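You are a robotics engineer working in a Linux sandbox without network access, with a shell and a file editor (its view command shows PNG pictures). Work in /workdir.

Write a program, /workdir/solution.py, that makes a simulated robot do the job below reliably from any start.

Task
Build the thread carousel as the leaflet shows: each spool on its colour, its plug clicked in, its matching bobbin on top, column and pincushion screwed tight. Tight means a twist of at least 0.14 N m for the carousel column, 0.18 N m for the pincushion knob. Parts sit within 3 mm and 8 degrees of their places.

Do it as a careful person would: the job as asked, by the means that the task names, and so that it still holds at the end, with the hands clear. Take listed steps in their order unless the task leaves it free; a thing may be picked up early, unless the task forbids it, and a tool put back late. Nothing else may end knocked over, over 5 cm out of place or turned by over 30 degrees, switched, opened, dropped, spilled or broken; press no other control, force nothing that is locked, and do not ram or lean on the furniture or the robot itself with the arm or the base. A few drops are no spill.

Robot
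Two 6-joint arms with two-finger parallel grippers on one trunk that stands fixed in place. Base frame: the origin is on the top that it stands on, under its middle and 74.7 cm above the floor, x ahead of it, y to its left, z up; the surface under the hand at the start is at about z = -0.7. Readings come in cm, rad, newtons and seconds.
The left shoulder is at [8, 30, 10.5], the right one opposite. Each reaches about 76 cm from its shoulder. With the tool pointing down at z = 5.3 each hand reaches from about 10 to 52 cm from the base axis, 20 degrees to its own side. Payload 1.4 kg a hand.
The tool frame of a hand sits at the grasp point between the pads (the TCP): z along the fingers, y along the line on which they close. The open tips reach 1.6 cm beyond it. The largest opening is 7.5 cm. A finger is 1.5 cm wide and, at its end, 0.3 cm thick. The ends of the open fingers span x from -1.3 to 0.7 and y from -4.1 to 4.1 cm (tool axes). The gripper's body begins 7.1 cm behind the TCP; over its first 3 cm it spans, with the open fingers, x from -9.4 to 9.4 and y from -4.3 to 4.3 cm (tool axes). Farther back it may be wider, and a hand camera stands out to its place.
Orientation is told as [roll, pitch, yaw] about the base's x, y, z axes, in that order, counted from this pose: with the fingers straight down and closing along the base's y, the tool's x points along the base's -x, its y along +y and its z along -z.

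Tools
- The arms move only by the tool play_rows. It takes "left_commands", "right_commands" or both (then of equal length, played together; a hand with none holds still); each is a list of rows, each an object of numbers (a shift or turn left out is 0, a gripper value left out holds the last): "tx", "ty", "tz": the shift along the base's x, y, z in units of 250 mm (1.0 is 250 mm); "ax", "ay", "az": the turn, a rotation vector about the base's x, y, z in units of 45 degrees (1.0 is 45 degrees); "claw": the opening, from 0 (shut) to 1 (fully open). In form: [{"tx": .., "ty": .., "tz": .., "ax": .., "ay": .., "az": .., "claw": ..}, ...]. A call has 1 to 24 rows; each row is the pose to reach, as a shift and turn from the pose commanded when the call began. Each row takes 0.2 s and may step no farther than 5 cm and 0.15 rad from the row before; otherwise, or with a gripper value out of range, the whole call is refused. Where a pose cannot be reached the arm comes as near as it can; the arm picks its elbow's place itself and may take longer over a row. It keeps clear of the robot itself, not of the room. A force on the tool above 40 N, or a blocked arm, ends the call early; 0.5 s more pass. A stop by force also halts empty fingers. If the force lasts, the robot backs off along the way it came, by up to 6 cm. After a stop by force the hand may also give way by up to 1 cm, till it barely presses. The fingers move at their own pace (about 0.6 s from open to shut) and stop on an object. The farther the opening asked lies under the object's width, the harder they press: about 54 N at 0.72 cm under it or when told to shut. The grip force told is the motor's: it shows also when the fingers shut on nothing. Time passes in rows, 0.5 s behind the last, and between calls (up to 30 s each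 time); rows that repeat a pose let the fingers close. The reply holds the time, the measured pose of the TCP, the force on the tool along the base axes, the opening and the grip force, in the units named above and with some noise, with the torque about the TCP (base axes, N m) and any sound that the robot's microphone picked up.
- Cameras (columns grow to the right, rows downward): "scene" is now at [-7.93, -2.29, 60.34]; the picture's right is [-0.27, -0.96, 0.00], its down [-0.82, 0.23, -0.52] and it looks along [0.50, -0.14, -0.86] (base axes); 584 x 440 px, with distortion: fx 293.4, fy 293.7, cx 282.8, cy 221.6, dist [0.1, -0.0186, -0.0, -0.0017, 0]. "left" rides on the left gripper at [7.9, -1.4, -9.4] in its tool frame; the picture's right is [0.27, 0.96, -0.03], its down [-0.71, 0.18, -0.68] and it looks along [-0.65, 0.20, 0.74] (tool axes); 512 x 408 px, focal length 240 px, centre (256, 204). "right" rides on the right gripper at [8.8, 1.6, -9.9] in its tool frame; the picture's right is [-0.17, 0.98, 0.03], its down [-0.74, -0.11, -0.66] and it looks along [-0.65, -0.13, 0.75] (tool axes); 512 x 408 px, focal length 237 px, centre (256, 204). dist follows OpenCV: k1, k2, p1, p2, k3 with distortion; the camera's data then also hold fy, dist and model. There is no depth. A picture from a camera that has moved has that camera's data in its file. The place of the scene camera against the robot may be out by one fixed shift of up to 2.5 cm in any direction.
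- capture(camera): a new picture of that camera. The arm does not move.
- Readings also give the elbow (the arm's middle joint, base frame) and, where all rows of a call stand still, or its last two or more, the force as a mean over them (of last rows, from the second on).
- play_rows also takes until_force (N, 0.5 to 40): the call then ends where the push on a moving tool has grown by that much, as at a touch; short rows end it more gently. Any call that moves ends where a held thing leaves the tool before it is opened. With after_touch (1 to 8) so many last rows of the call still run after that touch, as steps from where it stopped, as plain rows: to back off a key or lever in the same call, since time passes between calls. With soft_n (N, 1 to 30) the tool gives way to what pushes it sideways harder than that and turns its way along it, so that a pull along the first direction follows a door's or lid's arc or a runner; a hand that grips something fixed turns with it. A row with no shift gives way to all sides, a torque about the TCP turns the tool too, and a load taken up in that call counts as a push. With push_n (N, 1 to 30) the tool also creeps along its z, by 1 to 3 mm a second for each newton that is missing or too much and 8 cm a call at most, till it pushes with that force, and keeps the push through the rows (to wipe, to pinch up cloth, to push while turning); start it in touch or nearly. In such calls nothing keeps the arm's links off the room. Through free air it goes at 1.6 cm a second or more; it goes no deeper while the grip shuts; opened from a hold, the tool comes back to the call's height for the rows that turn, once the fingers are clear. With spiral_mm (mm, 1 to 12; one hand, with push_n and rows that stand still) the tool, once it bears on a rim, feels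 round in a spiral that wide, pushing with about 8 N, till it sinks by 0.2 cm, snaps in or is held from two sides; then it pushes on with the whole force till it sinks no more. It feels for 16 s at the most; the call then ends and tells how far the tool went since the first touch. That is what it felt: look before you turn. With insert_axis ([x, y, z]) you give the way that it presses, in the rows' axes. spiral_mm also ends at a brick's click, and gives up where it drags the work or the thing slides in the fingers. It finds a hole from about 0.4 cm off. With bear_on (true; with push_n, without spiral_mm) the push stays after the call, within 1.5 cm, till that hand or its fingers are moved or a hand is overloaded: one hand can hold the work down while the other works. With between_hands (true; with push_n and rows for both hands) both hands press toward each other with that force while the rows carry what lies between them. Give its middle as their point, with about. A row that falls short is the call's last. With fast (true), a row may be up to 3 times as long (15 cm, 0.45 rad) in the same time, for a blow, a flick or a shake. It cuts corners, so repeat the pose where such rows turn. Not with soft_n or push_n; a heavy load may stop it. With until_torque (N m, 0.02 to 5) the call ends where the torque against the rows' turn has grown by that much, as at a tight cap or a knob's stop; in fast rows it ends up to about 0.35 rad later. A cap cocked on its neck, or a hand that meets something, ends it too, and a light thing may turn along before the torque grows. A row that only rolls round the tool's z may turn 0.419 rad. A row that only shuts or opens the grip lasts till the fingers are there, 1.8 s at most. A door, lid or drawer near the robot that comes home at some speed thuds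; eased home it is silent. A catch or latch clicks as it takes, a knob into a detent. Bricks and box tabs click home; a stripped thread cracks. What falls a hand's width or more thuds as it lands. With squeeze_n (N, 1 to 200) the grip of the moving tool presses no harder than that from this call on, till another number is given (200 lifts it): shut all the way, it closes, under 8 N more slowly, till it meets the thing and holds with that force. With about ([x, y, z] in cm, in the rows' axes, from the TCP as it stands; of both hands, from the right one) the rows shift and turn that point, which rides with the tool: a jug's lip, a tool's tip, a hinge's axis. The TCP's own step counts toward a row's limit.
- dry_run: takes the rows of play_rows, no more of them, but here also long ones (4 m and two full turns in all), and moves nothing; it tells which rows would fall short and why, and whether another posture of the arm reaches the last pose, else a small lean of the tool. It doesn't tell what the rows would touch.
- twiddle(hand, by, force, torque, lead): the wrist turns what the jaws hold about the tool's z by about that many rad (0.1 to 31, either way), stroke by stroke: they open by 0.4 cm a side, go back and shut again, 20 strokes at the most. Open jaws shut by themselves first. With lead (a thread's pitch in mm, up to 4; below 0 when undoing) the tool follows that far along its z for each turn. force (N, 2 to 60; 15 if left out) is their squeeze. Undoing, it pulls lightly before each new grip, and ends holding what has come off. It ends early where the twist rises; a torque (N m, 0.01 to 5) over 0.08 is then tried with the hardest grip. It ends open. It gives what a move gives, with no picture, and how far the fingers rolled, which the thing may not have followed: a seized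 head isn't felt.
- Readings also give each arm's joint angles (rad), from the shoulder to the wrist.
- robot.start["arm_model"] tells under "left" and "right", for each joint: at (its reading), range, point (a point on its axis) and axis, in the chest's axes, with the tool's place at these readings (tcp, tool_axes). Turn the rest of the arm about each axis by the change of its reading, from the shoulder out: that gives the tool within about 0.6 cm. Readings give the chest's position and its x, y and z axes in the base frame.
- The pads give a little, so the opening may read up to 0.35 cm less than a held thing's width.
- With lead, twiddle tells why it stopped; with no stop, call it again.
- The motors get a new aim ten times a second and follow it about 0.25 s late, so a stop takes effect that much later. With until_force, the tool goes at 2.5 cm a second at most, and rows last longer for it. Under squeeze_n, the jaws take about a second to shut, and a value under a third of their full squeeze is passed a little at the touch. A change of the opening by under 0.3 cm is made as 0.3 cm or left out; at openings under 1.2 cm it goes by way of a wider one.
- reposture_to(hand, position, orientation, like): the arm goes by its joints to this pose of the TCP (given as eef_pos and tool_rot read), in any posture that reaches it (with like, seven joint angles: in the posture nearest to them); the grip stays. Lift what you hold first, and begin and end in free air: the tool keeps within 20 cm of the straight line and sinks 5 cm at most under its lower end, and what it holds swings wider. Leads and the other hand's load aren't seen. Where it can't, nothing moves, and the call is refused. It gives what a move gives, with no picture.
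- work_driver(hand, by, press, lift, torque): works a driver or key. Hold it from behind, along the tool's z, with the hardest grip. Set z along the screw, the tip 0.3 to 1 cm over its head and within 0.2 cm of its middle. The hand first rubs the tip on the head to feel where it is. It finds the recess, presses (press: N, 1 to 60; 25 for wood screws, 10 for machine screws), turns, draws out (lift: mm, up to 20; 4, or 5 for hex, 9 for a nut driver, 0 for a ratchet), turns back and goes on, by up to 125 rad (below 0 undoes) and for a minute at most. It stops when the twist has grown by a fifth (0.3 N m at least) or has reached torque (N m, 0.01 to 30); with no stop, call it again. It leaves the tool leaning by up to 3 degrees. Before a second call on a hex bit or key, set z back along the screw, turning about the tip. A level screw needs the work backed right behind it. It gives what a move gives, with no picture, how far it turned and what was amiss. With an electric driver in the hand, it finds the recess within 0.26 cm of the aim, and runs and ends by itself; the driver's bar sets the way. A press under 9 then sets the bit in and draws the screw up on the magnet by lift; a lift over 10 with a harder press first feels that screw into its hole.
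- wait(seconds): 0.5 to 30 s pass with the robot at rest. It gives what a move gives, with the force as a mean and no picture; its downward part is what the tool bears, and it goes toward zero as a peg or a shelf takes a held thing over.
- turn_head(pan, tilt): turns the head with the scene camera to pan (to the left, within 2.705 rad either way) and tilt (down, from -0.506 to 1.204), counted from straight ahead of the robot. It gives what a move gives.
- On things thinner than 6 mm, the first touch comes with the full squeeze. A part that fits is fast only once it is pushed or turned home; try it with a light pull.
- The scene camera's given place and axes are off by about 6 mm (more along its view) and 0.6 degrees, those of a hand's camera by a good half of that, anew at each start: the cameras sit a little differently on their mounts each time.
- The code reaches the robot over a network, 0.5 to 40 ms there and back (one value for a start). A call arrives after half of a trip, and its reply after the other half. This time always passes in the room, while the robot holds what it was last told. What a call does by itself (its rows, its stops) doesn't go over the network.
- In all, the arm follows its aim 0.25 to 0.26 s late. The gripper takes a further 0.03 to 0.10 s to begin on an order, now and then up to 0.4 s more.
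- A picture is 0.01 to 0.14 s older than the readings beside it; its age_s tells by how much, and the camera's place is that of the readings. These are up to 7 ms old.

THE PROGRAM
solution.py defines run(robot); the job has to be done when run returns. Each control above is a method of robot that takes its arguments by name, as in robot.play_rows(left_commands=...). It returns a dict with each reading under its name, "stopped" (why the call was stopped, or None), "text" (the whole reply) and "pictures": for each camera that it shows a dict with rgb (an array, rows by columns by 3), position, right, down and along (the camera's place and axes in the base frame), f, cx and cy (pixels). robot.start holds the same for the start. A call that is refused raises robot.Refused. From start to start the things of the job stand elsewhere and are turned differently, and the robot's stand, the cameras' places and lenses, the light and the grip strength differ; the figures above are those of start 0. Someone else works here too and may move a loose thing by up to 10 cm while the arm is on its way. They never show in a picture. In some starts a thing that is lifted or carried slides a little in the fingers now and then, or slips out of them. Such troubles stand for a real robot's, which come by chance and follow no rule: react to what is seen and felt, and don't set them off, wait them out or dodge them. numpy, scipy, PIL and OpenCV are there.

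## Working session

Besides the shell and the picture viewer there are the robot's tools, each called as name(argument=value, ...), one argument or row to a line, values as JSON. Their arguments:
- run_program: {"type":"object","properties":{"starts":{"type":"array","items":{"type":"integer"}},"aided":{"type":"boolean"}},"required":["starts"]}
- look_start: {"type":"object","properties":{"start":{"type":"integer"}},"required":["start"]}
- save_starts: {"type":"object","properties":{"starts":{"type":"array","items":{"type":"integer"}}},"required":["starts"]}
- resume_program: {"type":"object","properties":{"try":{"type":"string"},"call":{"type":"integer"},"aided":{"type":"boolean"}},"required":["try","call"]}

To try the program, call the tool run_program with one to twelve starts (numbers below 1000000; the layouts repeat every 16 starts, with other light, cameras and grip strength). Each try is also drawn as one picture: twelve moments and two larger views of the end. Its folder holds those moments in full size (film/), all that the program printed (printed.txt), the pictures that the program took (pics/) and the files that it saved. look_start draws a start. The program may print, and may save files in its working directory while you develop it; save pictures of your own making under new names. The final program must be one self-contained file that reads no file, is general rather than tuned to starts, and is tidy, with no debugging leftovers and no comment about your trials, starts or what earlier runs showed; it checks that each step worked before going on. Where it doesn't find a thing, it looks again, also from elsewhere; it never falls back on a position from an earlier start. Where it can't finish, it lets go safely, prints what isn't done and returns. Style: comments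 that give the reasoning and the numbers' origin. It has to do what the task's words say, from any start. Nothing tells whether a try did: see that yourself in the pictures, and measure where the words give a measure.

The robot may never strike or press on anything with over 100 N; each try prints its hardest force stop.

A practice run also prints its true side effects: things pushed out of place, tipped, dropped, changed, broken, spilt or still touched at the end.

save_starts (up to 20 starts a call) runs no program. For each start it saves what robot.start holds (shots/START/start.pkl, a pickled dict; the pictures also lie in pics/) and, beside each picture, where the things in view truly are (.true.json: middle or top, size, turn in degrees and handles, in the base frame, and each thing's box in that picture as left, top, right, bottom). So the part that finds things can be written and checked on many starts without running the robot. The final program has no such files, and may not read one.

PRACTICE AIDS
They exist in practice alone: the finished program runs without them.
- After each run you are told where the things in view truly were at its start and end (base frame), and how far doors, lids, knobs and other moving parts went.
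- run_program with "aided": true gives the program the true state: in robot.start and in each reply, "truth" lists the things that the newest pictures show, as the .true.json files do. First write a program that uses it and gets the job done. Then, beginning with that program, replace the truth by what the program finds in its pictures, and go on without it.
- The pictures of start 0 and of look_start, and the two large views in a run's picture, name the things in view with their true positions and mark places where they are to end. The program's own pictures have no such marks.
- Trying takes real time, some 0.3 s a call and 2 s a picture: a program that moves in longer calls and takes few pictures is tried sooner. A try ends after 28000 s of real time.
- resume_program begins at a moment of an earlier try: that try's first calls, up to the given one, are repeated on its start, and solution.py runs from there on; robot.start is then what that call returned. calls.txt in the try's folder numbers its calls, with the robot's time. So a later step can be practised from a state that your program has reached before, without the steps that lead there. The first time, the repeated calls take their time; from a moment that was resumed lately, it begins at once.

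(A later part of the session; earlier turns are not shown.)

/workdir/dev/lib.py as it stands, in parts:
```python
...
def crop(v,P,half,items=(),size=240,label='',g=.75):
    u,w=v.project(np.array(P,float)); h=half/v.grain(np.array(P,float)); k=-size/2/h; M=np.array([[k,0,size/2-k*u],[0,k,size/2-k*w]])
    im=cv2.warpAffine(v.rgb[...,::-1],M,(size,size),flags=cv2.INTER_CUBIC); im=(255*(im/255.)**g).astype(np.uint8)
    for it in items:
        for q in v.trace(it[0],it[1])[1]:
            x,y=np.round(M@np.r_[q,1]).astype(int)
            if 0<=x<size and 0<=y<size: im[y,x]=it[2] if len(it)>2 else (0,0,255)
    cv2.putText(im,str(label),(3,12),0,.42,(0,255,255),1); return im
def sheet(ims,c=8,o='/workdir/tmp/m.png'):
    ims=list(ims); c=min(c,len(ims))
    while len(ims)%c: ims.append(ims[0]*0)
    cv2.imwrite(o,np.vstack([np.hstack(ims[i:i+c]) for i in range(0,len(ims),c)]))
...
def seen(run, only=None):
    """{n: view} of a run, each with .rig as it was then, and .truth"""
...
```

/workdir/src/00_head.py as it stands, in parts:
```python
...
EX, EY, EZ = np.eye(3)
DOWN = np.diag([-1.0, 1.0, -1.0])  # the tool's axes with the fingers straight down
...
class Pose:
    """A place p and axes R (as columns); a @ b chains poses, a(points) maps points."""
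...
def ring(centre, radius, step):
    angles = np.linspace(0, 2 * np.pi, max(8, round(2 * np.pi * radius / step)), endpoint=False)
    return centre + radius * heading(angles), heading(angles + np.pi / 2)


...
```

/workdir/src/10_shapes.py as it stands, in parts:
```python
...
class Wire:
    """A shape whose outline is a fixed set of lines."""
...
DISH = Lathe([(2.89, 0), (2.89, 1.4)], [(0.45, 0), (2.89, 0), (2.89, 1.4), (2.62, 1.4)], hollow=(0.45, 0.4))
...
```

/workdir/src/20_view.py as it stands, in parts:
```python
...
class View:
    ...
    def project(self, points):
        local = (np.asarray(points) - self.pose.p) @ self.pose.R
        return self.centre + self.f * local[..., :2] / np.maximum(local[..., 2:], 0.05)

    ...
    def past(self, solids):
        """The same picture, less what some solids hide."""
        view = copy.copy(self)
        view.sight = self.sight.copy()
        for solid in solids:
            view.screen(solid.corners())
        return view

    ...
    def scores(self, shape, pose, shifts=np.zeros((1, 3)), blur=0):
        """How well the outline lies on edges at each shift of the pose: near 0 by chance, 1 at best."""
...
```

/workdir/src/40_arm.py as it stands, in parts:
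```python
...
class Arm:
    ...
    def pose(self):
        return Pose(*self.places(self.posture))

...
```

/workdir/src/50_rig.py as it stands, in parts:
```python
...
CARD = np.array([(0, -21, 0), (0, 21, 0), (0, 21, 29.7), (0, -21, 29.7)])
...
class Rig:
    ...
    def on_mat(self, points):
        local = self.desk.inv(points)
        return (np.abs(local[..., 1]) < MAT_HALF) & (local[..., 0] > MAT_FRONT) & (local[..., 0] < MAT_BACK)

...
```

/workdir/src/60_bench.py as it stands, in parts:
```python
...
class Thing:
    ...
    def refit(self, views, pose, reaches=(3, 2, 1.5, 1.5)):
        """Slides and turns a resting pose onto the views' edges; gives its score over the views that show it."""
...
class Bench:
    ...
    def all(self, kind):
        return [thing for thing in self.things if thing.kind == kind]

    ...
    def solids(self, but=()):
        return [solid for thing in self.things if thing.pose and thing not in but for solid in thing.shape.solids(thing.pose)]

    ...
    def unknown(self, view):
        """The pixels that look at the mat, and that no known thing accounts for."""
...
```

```bash
cd /workdir && cat dev/lib.py; for d in runs/038_*; do echo "== $d"; awk '/DROP (dish|thimble|knob|.*bobbin)/{p=1} /DROP (column|plug|.*spool)/{p=0} p' $d/notes.txt | grep -E "DROP|LIES|SEEK|PERCHED|SETBACK|STUCK|FETCHED|painted|follow|plan|pale" | sed 's/  */ /g' | cut -c1-130 | uniq -f2 | head -42; done
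```

```text
import glob,pickle,json,time,sys,os
for _f in sorted(glob.glob('/workdir/src/*.py')): exec(compile(open(_f).read(),_f,'exec'))
np.set_printoptions(precision=2,suppress=True,linewidth=200)
def rpy(a): return Rotation.from_euler('xyz', a).as_matrix() @ DOWN
def crop(v,P,half,items=(),size=240,label='',g=.75):
    u,w=v.project(np.array(P,float)); h=half/v.grain(np.array(P,float)); k=-size/2/h; M=np.array([[k,0,size/2-k*u],[0,k,size/2-k*w]])
    im=cv2.warpAffine(v.rgb[...,::-1],M,(size,size),flags=cv2.INTER_CUBIC); im=(255*(im/255.)**g).astype(np.uint8)
    for it in items:
        for q in v.trace(it[0],it[1])[1]:
            x,y=np.round(M@np.r_[q,1]).astype(int)
            if 0<=x<size and 0<=y<size: im[y,x]=it[2] if len(it)>2 else (0,0,255)
    cv2.putText(im,str(label),(3,12),0,.42,(0,255,255),1); return im
def sheet(ims,c=8,o='/workdir/tmp/m.png'):
    ims=list(ims); c=min(c,len(ims))
    while len(ims)%c: ims.append(ims[0]*0)
    cv2.imwrite(o,np.vstack([np.hstack(ims[i:i+c]) for i in range(0,len(ims),c)]))
def last(k=-1): return sorted(glob.glob('/workdir/runs/*'),key=lambda s:int(os.path.basename(s).split('_')[0]))[k]
def load(run):
    f=open((run if os.path.isdir(str(run)) else glob.glob(f'/workdir/runs/{int(run):03d}_*')[0])+'/log.pkl','rb'); start=pickle.load(f); calls=[]
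    while True:
        try: calls.append(pickle.load(f))
        except Exception: return start,calls
class Fake:
    """kinematic stand-in: moves as told, returns the start pictures"""
    class Refused(Exception): pass
    def __init__(s,n):
        s.start=pickle.load(open(f'/workdir/shots/{n}/start.pkl','rb')); s.state={k:v for k,v in s.start.items() if k!='pictures'}; s.state['stopped']=None
    def capture(s,camera): return {'pictures':{camera:s.start['pictures'][camera]}}
    def turn_head(s,**k): return s.state
    def dry_run(s,**k): return {}
    def play_rows(s,**k):
        for side in ('left','right'):
            if side+'_commands' in k:
                r=k[side+'_commands'][-1]; s.state['clock']+=.5+.2*len(k[side+'_commands'])
                s.state[side+'_eef_pos']=np.array(s.state[side+'_eef_pos'])+25*np.array([r['tx'],r['ty'],r['tz']])
                R=turn(np.array([r['ax'],r['ay'],r['az']])*45*DEG)@rpy(s.state[side+'_tool_rot'])
                s.state[side+'_tool_rot']=Rotation.from_matrix(R@DOWN).as_euler('xyz')
        return s.state
class End(BaseException): pass
class Replay:
    class Refused(Exception): pass
    def __init__(s,run,upto=None): s.start,s.calls=load(run); s.n=0; s.upto=upto or len(s.calls); s.truth=s.start.get('truth')
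    def __getattr__(s,name):
        def call(**kw):
            if s.n>=s.upto: raise End('end')
            n,k,r=s.calls[s.n]
            if n!=name: raise End(f'diverged at {s.n}: {n} vs {name}')
            s.n+=1
            if isinstance(r,str): raise s.Refused(r)
            if r.get('truth'): s.truth=r['truth']
            return r
        return call
def shots(run):
    """(index, camera, picture, state, truth) of each capture"""
    start,calls=load(run); st=dict(start); out=[]
    for i,(n,k,r) in enumerate(calls):
        if isinstance(r,str) or n=='dry_run': continue
        if n=='capture': out.append((i+1,k['camera'],r['pictures'][k['camera']],dict(st),r.get('truth')))
        else: st.update(r)
    return start,out
def note(*a): print(*a)
def surveyed(run):
    """rig and views as after set_up, from a survey run's out.pkl, and the truth in the mat frame (roughly)"""
    V,P,A=pickle.load(open(run+'/out.pkl','rb')); rp=Replay(run); r=Rig(rp); r.stand=Pose(*P[0])@Pose((-6*('009_' in run),0,0)); r.leaflet=Pose(*P[1])
    for a,x in zip(r.arms,A): a.mount=Pose(x[0],x[1]); a.offsets=x[2]; a.camera=Pose(x[3],x[4])
    lf=r.stand@r.leaflet; r.find_stand(); r.leaflet=r.stand.inv@lf
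    views=[]
    for side,pic,p,R,sight in V:
        v=View(pic); v.pose=Pose(p,R); v.sight=sight; v.arm=r.arms[side=='right']; v.anchored=True; v.posture=v.arm.postures([v.pose@v.arm.camera.inv])[0]; views.append(v)
    T={}
    for t in rp.start['truth']+[t for n,k,x in rp.calls if n=='capture' for t in x['truth']]: T[(t['name'],*np.round(np.array(t['centre'])/1.5))]=t
    return r,views,list(T.values())
def with_rec():
    import __main__; exec(open('/workdir/dev/rec.py').read(), vars(__main__))
def aims(run, aim0=None):
    """per play_rows: side, aim pose, reply"""
    start,calls=load(run); aim=aim0 or {s:Pose(start[s+'_eef_pos'],rpy(start[s+'_tool_rot'])) for s in ('left','right')}; out=[]
    for i,(n,k,r) in enumerate(calls):
        if n!='play_rows' or isinstance(r,str): continue
        for s in aim:
            if s+'_commands' in k:
                w=k[s+'_commands'][-1]
                aim[s]=Pose(aim[s].p+25*np.array([w['tx'],w['ty'],w['tz']]),turn(np.array([w['ax'],w['ay'],w['az']])*45*DEG)@aim[s].R)
                if r['stopped']: aim[s]=Pose(r[s+'_eef_pos'],rpy(r[s+'_tool_rot']))
                out.append((i+1,s,aim[s],r))
    return out
def layout(n):
    """a rig in its own base frame with the bench filled from the saved truth"""
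    rig=Rig(Fake(n)); T={}
    for f in glob.glob(f'/workdir/shots/{n}/**/*.true.json',recursive=True):
        J=json.load(open(f)); J=J if isinstance(J,list) else J['things']
        for t in J: T[(t['name'],*t['centre'])]=t
    T=list(T.values()); lf=[t for t in T if t['name']=='leaflet']
    yaw=(lf[0]['yaw']+90)*DEG if lf else 0
    rig.stand=Pose(0*EZ,turn(-yaw*EZ))
    for a in rig.arms: a.mount=rig.stand
    c=np.array(lf[0]['centre'] if lf else (80,0,0.))*[1,1,0]
    rig.leaflet=Pose(c-7.4*heading(np.array(yaw))+.45*EZ,turn(yaw*EZ)@turn(30*DEG*EY)); rng=np.random.default_rng(n)
    for t in T:
        for th in rig.bench.things:
            if th.pose is None and t['name'].endswith(th.kind) and (th.kind not in('spool','bobbin') or th.paint in t['name']):
                p=th.resting(next(iter(th.tilts)),1)[0]; y={'base':t['yaw']-90,'block':t['yaw']}.get(th.kind,rng.uniform(0,360))
                th.pose=rig.stand@p.turned(y*DEG*EZ,p.p).shifted(np.array(t['centre'])*[1,1,0]); break
    return rig

def seen(run, only=None):
    """{n: view} of a run, each with .rig as it was then, and .truth"""
    d=run if os.path.isdir(str(run)) else glob.glob(f'/workdir/runs/{int(run):03d}_*')[0]
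    G=dict(globals()); src=open('/workdir/dev/rec.py').read(); exec('RIG=[None]\n'+src[src.index('def _pp'):],G)
    st,calls=load(d); f=open(d+'/views.pkl','rb'); out={}
    class R: start={}
    while True:
        try: n,side,pose,anch,q,D=pickle.load(f)
        except EOFError: return out
        if only and n not in only: continue
        r=calls[n-1][2]; v=View(r['pictures'][side]); v.rig=G['restore'](R,D); v.arm=v.rig.arms[side=='right']; v.pose,v.anchored,v.posture,v.truth,v.n=Pose(*pose),anch,q,r.get('truth'),n
        v.arm.screen(v); out[n]=v

def align(rig,T):
    """true base frame -> mat frame, from the painted things"""
    P=[(np.array(x['centre']),t.pose.p) for t in rig.bench.things if t.pose and t.kind in('spool','bobbin','dish','base') for x in T if x['name'].endswith(t.kind) and (t.kind not in('spool','bobbin') or t.paint in x['name'])]
    a,b=map(np.array,zip(*P)); mk=lambda x:rig.stand.turned(x[2]*EZ,0*EZ).shifted([x[0],x[1],0])
    return mk(least_squares(lambda x:(mk(x)(a)-b)[:,:2].ravel(),np.zeros(3),loss='cauchy',f_scale=.3).x)

def ck(run, n):
    """the rig of a checkpoint, on a kinematic stand-in"""
    d=run if os.path.isdir(str(run)) else '/workdir/runs/'+run
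    G=dict(globals()); src=open('/workdir/dev/rec.py').read(); exec('RIG=[None]\n'+src[src.index('def _pp'):],G)
    D=pickle.load(open(f'{d}/ck{n:04d}.pkl','rb')); fk=Fake(0); fk.state={**D['state'],'stopped':None}; fk.start={**fk.start,**D['state']}
    rig=G['restore'](fk,D); slots=leaflet_steps(rig.extra[0])
    for s,(k,dn) in zip(slots,rig.extra[1]): s.thing,s.done=k and rig.bench.things[k],dn
    return rig,slots

def resurvey(run):
    """rig and views as after set_up, rebuilt from a whole try's log with the present code (cached)"""
    d=run if os.path.isdir(run) else '/workdir/runs/'+run; st,S=shots(d); f=open(d+'/views.pkl','rb'); rough=[]
    first=int(open(d+'/notes.txt').read().split('CHECKPOINT ')[1].split()[0])
    V=[v for v in seen(d,range(min(first,70)+1)).values() if not v.arm.records]; rig=V[-1].rig; rp=Replay(d,1); r0=Rig(rp)
    for a,b in zip(rig.arms,r0.arms): a.home=b.home
    for v in V: v.arm=rig.arms[v.arm.side=='right']
    rig.survey=lambda arm:[v for v in V if v.arm is arm]; rig.find_leaflet=lambda:None
    for a in rig.arms: a.travel=lambda *x:None
    views=rig.set_up(); T={}
    for t in [t for v in V for t in v.truth or []]: T[(t['name'],*np.round(np.array(t['centre'])/1.5))]=t
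    for v,o in zip(views,V): v.n=o.n
    return rig,views,list(T.values())
== runs/038_start100
[252 341s] DROP dish 8.567
[257 347s] LIES (array([26.63, 1.75, 1.8 ]), 29, np.float64(9.8))
[260 348s] painted green bobbin 0.884
[260 348s] painted dish 0.801
[260 348s] SEEK dish 1 [26.79 1.83 0.7 ] [-0. 0. -1.] [27.18 0.56 0.7 ]
[263 351s] follow dish 0.785 [ 0.17 -0.17 0. ] 0.0 True
[263 351s] plan dish inf None
[263 351s] plan green bobbin 6.175 left 0.553 0.411 -10.0 0.0 [32.63 22.53 0.58]
[267 358s] follow green bobbin 0.804 [-0.04 0.01 0. ] 0.0 True
[270 362s] follow green bobbin 0.771 [-0.01 0.01 -0. ] 0.0 True
[287 384s] follow dish 0.833 [-0.07 0.02 -0. ] 84.0 True
[287 384s] plan dish inf None
[287 384s] SETBACK neither hand can carry the dish
[287 384s] STUCK dish
[292 392s] follow red bobbin 0.947 [-0.02 -0.03 0. ] 0.0 True
[292 392s] plan red bobbin 1.238 left 0.534 0.704 -30.0 0.0 None
[296 399s] follow red bobbin 0.849 [ 0.03 0.03 -0. ] 0.0 True
[299 403s] follow red bobbin 0.839 [ 0.01 -0. 0. ] 0.0 True
[307 413s] DROP red bobbin 5.878
[312 421s] LIES (array([ 28.51, -18.29, 0.6 ]), 0, np.float64(12.4))
[315 422s] painted red bobbin 0.543
[315 422s] SEEK red bobbin 1 [ 43.44 -17.3 1.03] [ 0.12 0.99 -0. ] [ 35.4 -11.15 0.59]
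[318 424s] follow red bobbin 0.732 [-0. 0.04 -0. ] 3.947 True
[318 424s] plan red bobbin 3.458 right 0.764 0.676 -90.0 0.0 [ 22.48 -19.95 0.95]
[323 462s] follow red bobbin 0.815 [ 0.01 -0.03 -0. ] 0.093 True
[326 468s] follow red bobbin 0.836 [ 0.01 -0.01 -0. ] 0.363 True
[341 487s] follow red bobbin 0.699 [ 0.02 0.01 -0. ] 1.023 True
[341 487s] plan red bobbin 1.945 right 0.84 1.105 60.0 0.0 None
[347 498s] follow red bobbin 0.877 [ 0.09 -0.06 0. ] 0.363 True
[350 505s] follow red bobbin 0.87 [ 0.05 -0.04 0. ] 0.095 True
[354 511s] FETCHED red bobbin
[361 518s] painted red spool 0.786
[365 522s] follow plug 0.897 [-0.01 -0.07 0. ] 0.989 True
[365 522s] plan plug 2.306 right 1.171 1.135 60.0 0.0 None
[369 527s] follow plug 0.299 [ 0.17 0.92 -0. ] 1.365 True
[372 536s] follow plug 0.356 [ 0.12 0.14 -0. ] 1.594 True
== runs/038_start102
[234 323s] DROP thimble 6.187
[237 327s] LIES (array([40.86, 5.98, 3.26]), 0, np.float64(6.6))
[240 328s] pale thimble 0.499 15
[245 339s] follow thimble 0.17 [ 0.79 -0.69 0.15] 93.397 True
[250 346s] pale thimble 0.482 15
[253 350s] follow thimble 0.302 [ 0.73 0.81 -0. ] 0.0 True
[256 352s] pale thimble 0.545 15
[259 358s] follow thimble 0.485 [0.97 0.14 0. ] 0.0 True
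[259 358s] SEEK thimble 3 [51.42 23.97 1. ] [ 0. -0. -1.] [37.83 22.64 1. ]
[262 359s] follow thimble 0.923 [ 0.35 0.1 -0. ] 48.0 True
[262 359s] plan thimble inf None
[262 359s] plan blue bobbin 6.14 left 0.454 0.46 -20.0 0.0 [17.57 4.19 0.58]
[266 365s] follow blue bobbin 0.795 [ 0.01 0.01 -0. ] 0.0 True
[269 369s] follow blue bobbin 0.712 [-0.01 -0. -0. ] 0.0 True
[284 392s] follow thimble 0.168 [-0.7 -0.05 -0.15] 100.928 True
[284 392s] SETBACK the thimble is not where it was
[287 394s] pale thimble 0.473 15
[290 397s] follow thimble 0.343 [-0.58 -0.37 -0.15] 128.927 True
[302 409s] PERCHED thimble 0.5 None
[308 443s] pale thimble 0.453 15
[311 446s] follow thimble 0.127 [-0.84 0.45 -0.15] 121.199 True
[314 449s] pale thimble 0.459 15
[317 453s] follow thimble 0.241 [ 0.41 -0.19 -0.15] 95.529 True
[320 455s] pale thimble 0.471 15
[323 459s] follow thimble 0.159 [-0.46 -0.61 -0.15] 110.765 True
[330 467s] pale thimble 0.487 15
[333 472s] follow thimble 0.214 [ 0.99 -0.14 -0.15] 178.36 True
[348 489s] PERCHED thimble 0.821 [41.01 5.91 2.96 0.01 0. 1. ]
[348 489s] SEEK thimble 10 [41.01 5.91 2.96] [0.01 0. 1. ] [52.81 29.2 1. ]
[351 522s] follow thimble 0.761 [ 0.01 0.15 -1.96] 107.909 True
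[351 522s] plan thimble inf None
[351 522s] plan plug 22.77 right 0.599 0.404 90.0 0.0 [ 25.62 -20.14 0.92]
[357 538s] follow plug 0.889 [ 0. 0.03 -0. ] 0.018 True
[360 541s] follow plug 0.863 [-0. -0.01 -0. ] 0.51 True
[376 563s] follow thimble 0.801 [-0.03 -0.15 -0. ] 180.0 True
[376 563s] plan thimble inf None
[376 563s] SETBACK neither hand can carry the thimble
[376 563s] STUCK thimble
[382 574s] follow dish 0.931 [ 0.04 -0.12 0. ] 0.0 True
[382 574s] plan dish 1.985 right 0.419 0.401 0.0 0.0 [17.1 -7.8 0.7]
[385 581s] follow dish 0.859 [0. 0.02 0. ] 0.0 True
[388 585s] follow dish 0.816 [-0. -0.01 -0. ] 0.0 True
== runs/038_start94
[267 313s] DROP knob 7.579
[270 317s] LIES []
[273 318s] painted knob 0.45
[285 327s] PERCHED knob 0.5 None
[288 345s] painted knob 0.45
[323 385s] PERCHED knob 0.5 None
[326 409s] painted knob 0.45
[363 464s] SETBACK the knob is not to be found
[363 464s] STUCK knob
[368 473s] follow red bobbin 0.949 [-0. -0. 0.] 0.0 True
[368 473s] plan red bobbin 0.915 left 0.457 0.459 -20.0 0.0 None
[372 480s] follow red bobbin 0.872 [ 0.01 0.02 -0. ] 0.0 True
[375 484s] follow red bobbin 0.725 [ 0. -0.01 -0. ] 0.0 True
[382 493s] DROP red bobbin 10.255
[385 496s] LIES (array([31.38, 21.18, 1.17]), 90, np.float64(11.6))
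[388 498s] painted red bobbin 0.57
[388 498s] SEEK red bobbin 1 [31.6 21.1 1.03] [-0.7 0.71 -0. ] [32.21 20.01 0.58]
[391 500s] follow red bobbin 0.734 [ 0. 0. -0.] 0.289 True
[391 500s] plan red bobbin 4.889 left 2.06 1.09 84.271 0.329 [28.3 38.2 0.95]
[395 534s] follow red bobbin 0.701 [-0.01 0.01 -0. ] 0.324 True
[398 538s] follow red bobbin 0.701 [ 0. -0. -0.] 0.397 True
[414 561s] follow red bobbin 0.797 [-0.1 0.08 0.08] 5.272 True
[414 561s] plan red bobbin 2.174 left 0.627 1.547 60.0 0.0 None
[418 566s] follow red bobbin 0.86 [-0.01 -0.01 -0. ] 0.448 True
[421 569s] follow red bobbin 0.794 [-0. 0.02 -0. ] 0.814 True
[425 575s] FETCHED red bobbin
[437 592s] follow dish 0.929 [ 0. -0.02 0. ] 0.0 True
[437 592s] plan dish 1.35 right 0.653 0.697 -20.0 0.0 None
[441 599s] follow dish 0.781 [-0.02 -0. -0. ] 0.0 True
[444 603s] follow dish 0.787 [ 0.03 0.02 -0. ] 0.0 True
[453 617s] DROP dish 15.228
[456 621s] LIES (array([21.55, 5.44, 0.87]), 0, np.float64(15.1))
[459 623s] painted dish 0.45
[465 634s] painted dish 0.743
[465 634s] SEEK dish 2 [21.73 5.33 0.7 ] [0. 0. 1.] [21.19 4.59 0.7 ]
[470 642s] follow dish 0.971 [-0.04 -0.06 0. ] 180.0 True
[470 642s] plan dish inf None
[470 642s] plan thimble 6.103 left 0.46 0.402 0.0 0.0 [28.3 38.2 1. ]
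[476 650s] follow thimble 0.523 [ 0.04 -0.03 -0. ] 0.0 True
[479 654s] follow thimble 0.685 [ 0.01 0.01 -0. ] 0.0 True
[496 676s] follow dish 0.965 [-0. -0.01 0. ] 156.0 True
[496 676s] plan dish inf None
== runs/038_start95
[344 485s] DROP dish 8.629
[347 489s] LIES (array([12.8 , 17.89, 1.84]), 31, np.float64(9.8))
[350 491s] painted dish 0.722
[350 491s] SEEK dish 1 [12.97 18.03 0.7 ] [ 0. -0. 1.] [13.73 18.65 0.7 ]
[353 493s] follow dish 0.814 [ 0.13 0.01 -0. ] 180.0 True
[353 493s] plan dish inf None
[353 493s] SETBACK neither hand can carry the dish
[353 493s] STUCK dish
[356 496s] follow red bobbin 0.914 [-0.05 -0.02 -0. ] 0.0 True
[356 496s] plan red bobbin 0.955 left 0.454 0.501 -10.0 0.0 None
[360 502s] follow red bobbin 0.854 [0.06 0.03 0. ] 0.0 True
[363 506s] follow red bobbin 0.734 [ 0. -0. 0.] 0.0 True
[370 515s] DROP red bobbin 5.353
[373 519s] LIES (array([25.41, 26.17, 2.64]), 0, np.float64(5.3))
[376 521s] painted red bobbin 0.45
[388 530s] PERCHED red bobbin 0.895 [25.58 26.16 2.58 -0.03 0.03 -1. ]
[388 530s] SEEK red bobbin 2 [25.58 26.16 2.58] [-0.03 0.03 -1. ] [25.47 26.32 0.59]
[391 559s] follow red bobbin 0.893 [-0.02 -0.02 0. ] 1.438 True
[391 559s] plan red bobbin inf None
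[391 559s] SETBACK neither hand can carry the red bobbin
[391 559s] STUCK red bobbin
[394 562s] follow thimble 0.802 [ 0.02 -0.02 -0. ] 0.0 True
[394 562s] plan thimble 0.952 left 0.411 0.541 -10.0 0.0 None
[398 568s] follow thimble 0.538 [-0.02 0.01 -0. ] 0.0 True
[401 572s] follow thimble 0.601 [ 0.01 -0.01 -0. ] 0.0 True
[408 580s] DROP thimble 14.55
[411 584s] LIES (array([26.12, 37.35, 1.14]), 0, np.float64(15.3))
[414 585s] pale thimble 0.735 1
[417 588s] follow thimble 0.691 [-0. -0.01 -0. ] 0.0 True
[417 588s] SEEK thimble 1 [26.3 37.38 1. ] [0. 0. 1.] [32.9 31.98 1. ]
[420 590s] follow thimble 0.622 [ 0. 0. -0.] 0.0 True
[420 590s] plan thimble 3.258 left 1.809 0.767 30.0 0.0 [11.42 47.59 1. ]
[424 595s] follow thimble 0.58 [ 0. -0.04 0. ] 0.0 True
[427 598s] follow thimble 0.715 [0.02 0.07 0. ] 0.0 True
[443 622s] follow thimble 0.712 [ 0.03 -0.02 -0. ] 0.0 True
[443 622s] plan thimble 0.955 left 0.413 0.542 -10.0 0.0 None
[447 628s] follow thimble 0.652 [-0.02 0.03 -0. ] 0.0 True
[450 631s] follow thimble 0.666 [ 0.02 0. -0. ] 0.0 True
[454 637s] FETCHED thimble
[469 655s] follow knob 0.868 [-0.03 0.05 -0. ] 0.0 True
[469 655s] plan knob 0.984 left 0.445 0.538 -20.0 0.0 None
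[473 660s] follow knob 0.84 [-0.01 -0.02 -0. ] 0.0 True
```

```bash
cd /workdir && cat > tmp/a.py <<'E'
exec(open('dev/lib.py').read())
V=seen('runs/038_start94',range(270,364)); ims=[]
for n,v in V.items():
    P=v.rig.stand(np.array([53.1,5.4,1.6])); u=v.project(P)
    if 0<u[0]<512 and 0<u[1]<408 and (P-v.pose.p)@v.pose.axis>0:
        m=v.rig.bench.unknown(v); print(n,u.round(),m[int(u[1]),int(u[0])],v.open_mat[int(u[1]),int(u[0])],np.angle(v.colour[int(u[1]),int(u[0])],True).round(),abs(v.colour[int(u[1]),int(u[0])]).round(2))
        ims.append(crop(v,P,9,label=n,size=200))
print(P, v.rig.leaflet.p, v.rig.on_mat(P), v.rig.stand(v.rig.leaflet(CARD)))
sheet(ims,6)
E
python3 tmp/a.py; grep -n "def on_mat" -A22 src/50_rig.py
```

```text
270 [169. 181.] False False -11.0 0.06
273 [153. 183.] True True 14.0 0.37
276 [173. 190.] False False -42.0 0.05
279 [167. 177.] True True 13.0 0.37
282 [170. 166.] True True 19.0 0.55
285 [188. 191.] False False -38.0 0.05
288 [198. 211.] True True 11.0 0.34
294 [428.  62.] True True 24.0 0.58
302 [280. 126.] True True 9.0 0.27
308 [264. 175.] False True 22.0 0.48
314 [388. 213.] False False 42.0 0.02
320 [430.  42.] True True 13.0 0.44
323 [237. 271.] False False 18.0 0.43
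326 [266. 164.] True True -3.0 0.18
331 [99. 49.] True True 20.0 0.56
336 [ 72. 110.] True True 15.0 0.37
339 [105. 275.] False False -51.0 0.05
345 [179. 137.] True True 16.0 0.52
348 [109. 204.] False False 16.0 0.43
353 [111. 290.] False False -125.0 0.04
358 [395.  63.] False True 10.0 0.24
[49.39 16.92  2.67] [55.29 -3.54 -0.61] True [[ 52.98 -12.51   0.46]
 [ 53.19  29.49   0.46]
 [ 68.04  29.42  26.18]
 [ 67.83 -12.58  26.18]]
64:    def on_mat(self, points):
65-        local = self.desk.inv(points)
66-        return (np.abs(local[..., 1]) < MAT_HALF) & (local[..., 0] > MAT_FRONT) & (local[..., 0] < MAT_BACK)
67-
68-    def may_lie(self, points, slack=0.0):
69-        """Whether a part may lie at each point: on the mat, in reach, and neither in the furniture nor behind the leaflet."""
70-        reach = np.min([norm(points - arm.foot) for arm in self.arms], 0)
71-        free = np.min([solid.distance(points) for solid in self.furniture()], 0)
72-        local = self.desk.inv(points)
73-        behind = (local[..., 0] > 0) & (np.abs(local[..., 1]) < 22)
74-        return self.on_mat(points) & (reach < 62 + 4 * slack) & (free > 1.5 - slack) & ~behind
75-
76-    def mat_spots(self):
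77-        """Points 3 cm apart before the robot, wherever a part may lie."""
78-        spots = self.stand(lattice(66, 3) + 69 * EX) * [1, 1, 0]
79-        return spots[self.may_lie(spots)]
80-
81-    def find_leaflet(self):
82-        """Looks for the leaflet with the head camera: it is in the arms' way, and it tells where the wall is."""
83-        for pan, tilt in ((0, 0.8), (0.35, 0.8), (-0.35, 0.8), (0, 0.6)):
84-            self.call('turn_head', pan=pan, tilt=tilt)
85-            view = View(self.robot.capture(camera='scene')['pictures']['scene'])
86-            guesses = [Pose((55, 0, 0.5), turn(yaw * DEG * EZ) @ self.stand.R.T @ turn(30 * DEG * EY))
```

View /workdir/tmp/m.png

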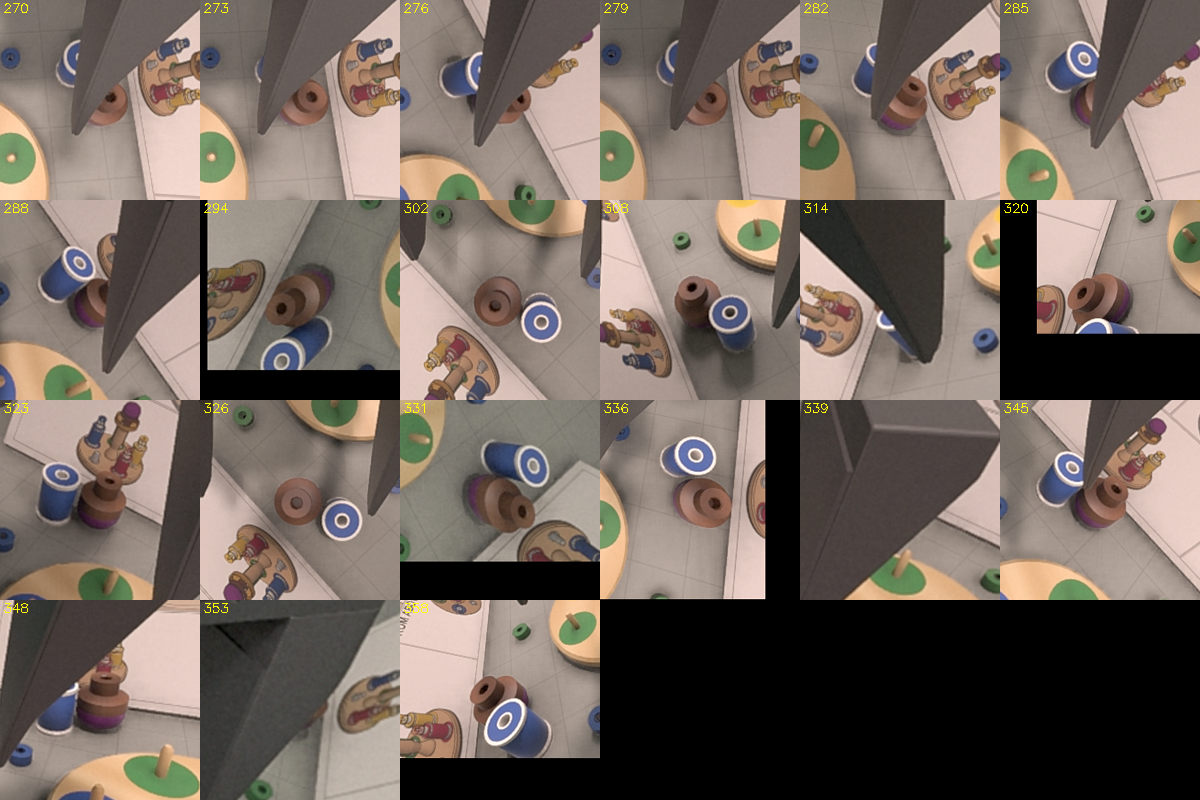

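```bash
cd /workdir && sed -n 1,98p src/10_shapes.py; cat src/00_head.py
```

```text
class Solid:
    """A box, or with two half sizes a cylinder along z, for clearance checks."""

    def __init__(self, pose, *half):
        self.pose, self.half = pose, np.array(half, float)

    @classmethod
    def rod(cls, a, b, radius):
        return cls(Pose((a + b) / 2, swing(EZ, unit(b - a))), radius, norm(b - a) / 2 + 0.8 * radius)

    def distance(self, points):
        local = (points - self.pose.p) @ self.pose.R
        if len(self.half) == 2:
            local = np.stack([np.hypot(local[..., 0], local[..., 1]), local[..., 2]], -1)
        over = np.abs(local) - self.half
        return norm(np.maximum(over, 0)) + np.minimum(over.max(-1), 0)

    def corners(self):
        if len(self.half) == 2:
            return self.pose(np.vstack([ring(end * self.half[1] * EZ, self.half[0], 0.4)[0] for end in (1, -1)]))
        return self.pose(np.array(list(itertools.product((1, -1), repeat=3))) * self.half)


# ---------------------------------------------------------------- the things' shapes
# All sizes are in cm, measured in hand-camera pictures against the mat's grid.

class Wire:
    """A shape whose outline is a fixed set of lines."""

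    def __init__(self, outlines, least_seen=0.5):
        self.lines = joined(outlines)
        self.least_seen = least_seen  # scores are taken over at least this share of the outline

    def outline(self, eye, grain):
        return self.lines


class Lathe:
    """A turned part: (radius, height) corners from its foot up, and the circles that show as edges.

    Its frame has z along the axis, upward as it is fitted, and its origin half way up.
    """
    least_seen = 0.6

    def __init__(self, profile, circles, hollow=None):
        self.height = profile[-1][1]
        self.profile = np.array(profile, float) - [0, self.height / 2]
        self.circles = np.array(circles, float) - [0, self.height / 2]
        self.hollow = hollow  # a circle that is seen through the open top
        self.radius = self.profile[:, 0].max()
        self.levels = self.profile[:, 1] + 1e-6 * np.arange(len(profile))

    def at(self, height):
        """The point of the axis at a height over the foot."""
        return (height - self.height / 2) * EZ

    def radius_at(self, z):
        return np.interp(z, self.levels, self.profile[:, 0], left=0, right=0)

    def solids(self, pose):
        """One cylinder for each stretch between the profile's shoulders."""
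        change = np.diff(self.profile, axis=0)
        cuts = 1 + np.nonzero((change[:, 1] == 0) & (np.abs(change[:, 0]) > 0.3))[0]
        return [Solid(pose @ Pose(EZ * (part[0, 1] + part[-1, 1]) / 2), part[:, 0].max(), np.ptp(part[:, 1]) / 2)
                for part in np.split(self.profile, cuts)]

    def outline(self, eye, grain):
        step = max(2 * grain, (self.height + 2 * self.radius) / 70)
        lines = [ring(z * EZ, r, step) for r, z in self.circles]
        bearing, away = np.arctan2(eye[1], eye[0]), max(norm(eye[:2]), 1e-6)
        for side in (1, -1):  # the contour runs up each cone where its face is edge-on to the eye, and round to the next
            before = np.nan
            for (r0, z0), (r1, z1) in zip(self.profile, self.profile[1:]):
                cosine = (r0 + (r1 - r0) * (eye[2] - z0) / (z1 - z0)) / away if z1 > z0 and r0 > 0 else np.nan
                angle = np.arccos(np.clip(cosine, -1, 1))
                if abs(cosine) < 1:
                    out = heading(bearing + side * angle)
                    lines.append(chain([r0 * out + z0 * EZ, r1 * out + z1 * EZ], step))
                if (angle - before) * r0 > 2 * step:
                    arc = bearing + side * np.arange(before, angle, step / r0)[1:]
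                    lines.append((r0 * heading(arc) + z0 * EZ, heading(arc + np.pi / 2)))
                before = angle
        points, tangents = joined(lines)
        way = points[:, None] + unit(eye - points)[:, None] * np.geomspace(0.06, self.height + self.radius, 22)[:, None]
        seen = (norm(way[..., :2]) > self.radius_at(way[..., 2]) - 0.02).all(1)
        lines = [(points[seen], tangents[seen])]
        if self.hollow and eye[2] > 0.6 * away:
            lines.append(ring(self.at(self.hollow[1]), self.hollow[0], step / 2))
        return joined(lines)


class Bar:
    """A rectangular block with its length along z."""
    least_seen = 0.5

    def __init__(self, *size):
        self.half = np.array(size) / 2
"""Builds the thread carousel: column, spools, plugs, bobbins, thimble, dish, pincushion knob."""
import collections
import contextlib
import copy
import itertools

import cv2
import numpy as np
from scipy.optimize import least_squares
from scipy.spatial import ConvexHull
from scipy.spatial.transform import Rotation

EX, EY, EZ = np.eye(3)
DOWN = np.diag([-1.0, 1.0, -1.0])  # the tool's axes with the fingers straight down
DEG = np.pi / 180


# ---------------------------------------------------------------- geometry

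def turn(vector):
    return cv2.Rodrigues(np.asarray(vector, float))[0]


def turn_of(matrix):
    return Rotation.from_matrix(matrix).as_rotvec()


def norm(v):
    return np.linalg.norm(v, axis=-1)


def unit(v):
    v = np.asarray(v, float)
    return v / np.maximum(norm(v), 1e-12)[..., None]


def wrap(angle):
    return (angle + np.pi) % (2 * np.pi) - np.pi


def heading(angle):
    return np.stack([np.cos(angle), np.sin(angle), 0 * angle], -1)


def swing(a, b):
    """The smallest rotation that takes direction a to direction b."""
    axis = np.cross(a, b)
    angle = np.arctan2(norm(axis), a @ b)
    return turn(unit(axis if norm(axis) > 1e-9 else np.cross(a, [0.6, 0.64, 0.48])) * angle)


class Pose:
    """A place p and axes R (as columns); a @ b chains poses, a(points) maps points."""

    def __init__(self, p=(0, 0, 0), R=np.eye(3)):
        self.p, self.R = np.array(p, float), np.array(R, float)

    def __matmul__(self, other):
        return Pose(self(other.p), self.R @ other.R)

    def __call__(self, points):
        return np.asarray(points) @ self.R.T + self.p

    @property
    def inv(self):
        return Pose(-self.p @ self.R, self.R.T)

    @property
    def axis(self):
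        return self.R[:, 2]

    def shifted(self, shift):
        return Pose(self.p + shift, self.R)

    def turned(self, vector, about):
        R = turn(vector)
        return Pose(about + R @ (self.p - about), R @ self.R)

    def toward(self, other, share):
        return Pose(self.p + share * (other.p - self.p), turn(share * turn_of(other.R @ self.R.T)) @ self.R)

    def angle_to(self, other):
        return np.arccos(np.clip((np.sum(self.R * other.R) - 1) / 2, -1, 1))


def lattice(reach, step, a=EX, b=EY):
    """Shifts in the plane of a and b, within reach of zero."""
    ticks = np.arange(-int(reach / step), int(reach / step) + 1) * step
    u, v = (m.reshape(-1, 1) for m in np.meshgrid(ticks, ticks))
    shifts = u * a + v * b
    return shifts[norm(shifts) <= reach + 1e-9]


def chain(corners, step):
    """Points along a line of corners, and the line's direction at each."""
    points, tangents = [], []
    corners = np.asarray(corners, float)
    for a, b in zip(corners, corners[1:]):
        n = max(1, round(norm(b - a) / step))
        points.append(a + np.outer((np.arange(n) + 0.5) / n, b - a))
        tangents.append(np.tile(unit(b - a), (n, 1)))
    return np.vstack(points), np.vstack(tangents)


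def ring(centre, radius, step):
    angles = np.linspace(0, 2 * np.pi, max(8, round(2 * np.pi * radius / step)), endpoint=False)
    return centre + radius * heading(angles), heading(angles + np.pi / 2)


def joined(outlines):
    points, tangents = zip(*outlines)
    return np.vstack(points), np.vstack(tangents)
```

```bash
cd /workdir && cat > tmp/a.py <<'E'
exec(open('dev/lib.py').read())
ims=[]
LIP=Wire([ring(0.7*EZ,2.62,.3)]); HOLE=Wire([ring(0.7*EZ,.45,.1)])
for run,ns in (('038_start94',(437,465,470,496)),('038_start100',(260,263,287)),('038_start95',(350,353)),('038_start102',(382,385))):
  for n,v in seen('runs/'+run,ns).items():
    t=v.rig.bench.all('dish')[0]; up=Pose(t.pose.p); dn=Pose(t.pose.p,DOWN); w=v.past(v.rig.bench.solids([t]))
    su,up=t.refit([w],up); sd,dn=t.refit([w],dn)
    print(run,n,round(su,2),round(w.scores(DISH,dn)[0],2),'lip',w.scores(LIP,Pose(dn.p)),'hole',w.scores(HOLE,Pose(dn.p)))
    ims.append(crop(v,t.pose.p,4.5,label=n,size=200))
sheet(ims,6)
E
python3 tmp/a.py; grep -n "def scores" -A22 src/20_view.py; grep -n "def patch" -A14 src/20_view.py
```

```text
038_start94 437 0.93 0.97 lip [0.87] hole [0.94]
038_start94 465 0.74 0.74 lip [0.5] hole [-0.07]
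038_start94 470 0.87 0.97 lip [0.7] hole [0.9]
038_start94 496 0.85 0.96 lip [0.67] hole [0.88]
038_start100 260 0.78 0.91 lip [0.67] hole [0.7]
038_start100 263 0.69 0.79 lip [0.56] hole [0.75]
038_start100 287 0.62 0.82 lip [0.25] hole [0.82]
038_start95 350 0.82 0.92 lip [0.62] hole [0.88]
038_start95 353 0.57 0.8 lip [0.4] hole [0.68]
038_start102 382 0.93 0.97 lip [0.89] hole [0.95]
038_start102 385 0.86 0.85 lip [0.74] hole [0.01]
110:    def scores(self, shape, pose, shifts=np.zeros((1, 3)), blur=0):
111-        """How well the outline lies on edges at each shift of the pose: near 0 by chance, 1 at best."""
112-        points, _, n = self.trace(shape, pose)
113-        if len(points) < 8:
114-            return np.zeros(len(shifts))
115-        if len(shifts) > 1:
116-            every = len(points) // 120 + 1
117-            points, n = points[::every], n[::every]
118-        if blur not in self.blurred:
119-            self.blurred[blur] = cv2.GaussianBlur(self.edges, (0, 0), blur)
120-        points = points + shifts[:, None]
121-        found, seen = sample(self.blurred[blur], self.project(points)), self.shows(points)
122-        agree = found[..., 0] * (n[:, 0] ** 2 - n[:, 1] ** 2) + found[..., 1] * 2 * n[:, 0] * n[:, 1]
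123-        return (agree * seen).sum(1) / np.maximum(seen.sum(1), shape.least_seen * len(points))
124-
125-    def search(self, shape, poses, shifts, blur=0):
126-        """Each pose at its best shift with its score, the best first."""
127-        results = []
128-        for pose in poses:
129-            scores = self.scores(shape, pose, shifts, blur)
130-            results.append((scores.max(), pose.shifted(shifts[scores.argmax()])))
131-        return sorted(results, key=lambda result: -result[0])
132-
64:    def patch(self, points, grow=2):
65-        """The pixels that the hull of some points covers."""
66-        mask = np.zeros(self.sight.shape, np.uint8)
67-        depth = (points - self.pose.p) @ self.pose.axis - 1
68-        front = depth > 0
69-        if front.any():
70-            share = (depth[front, None] / (depth[front, None] - depth[~front]))[..., None]
71-            cuts = points[front, None] * (1 - share) + points[~front] * share  # where the hull passes the lens
72-            uv = self.project(np.vstack([points[front], cuts.reshape(-1, 3)]))
73-            hull = cv2.convexHull(np.round(uv).astype(np.int32))
74-            cv2.fillConvexPoly(mask, hull, 1)
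75-            cv2.polylines(mask, [hull], True, 1, 2 * grow + 1)
76-        return mask > 0
77-
78-    def screen(self, points):
```

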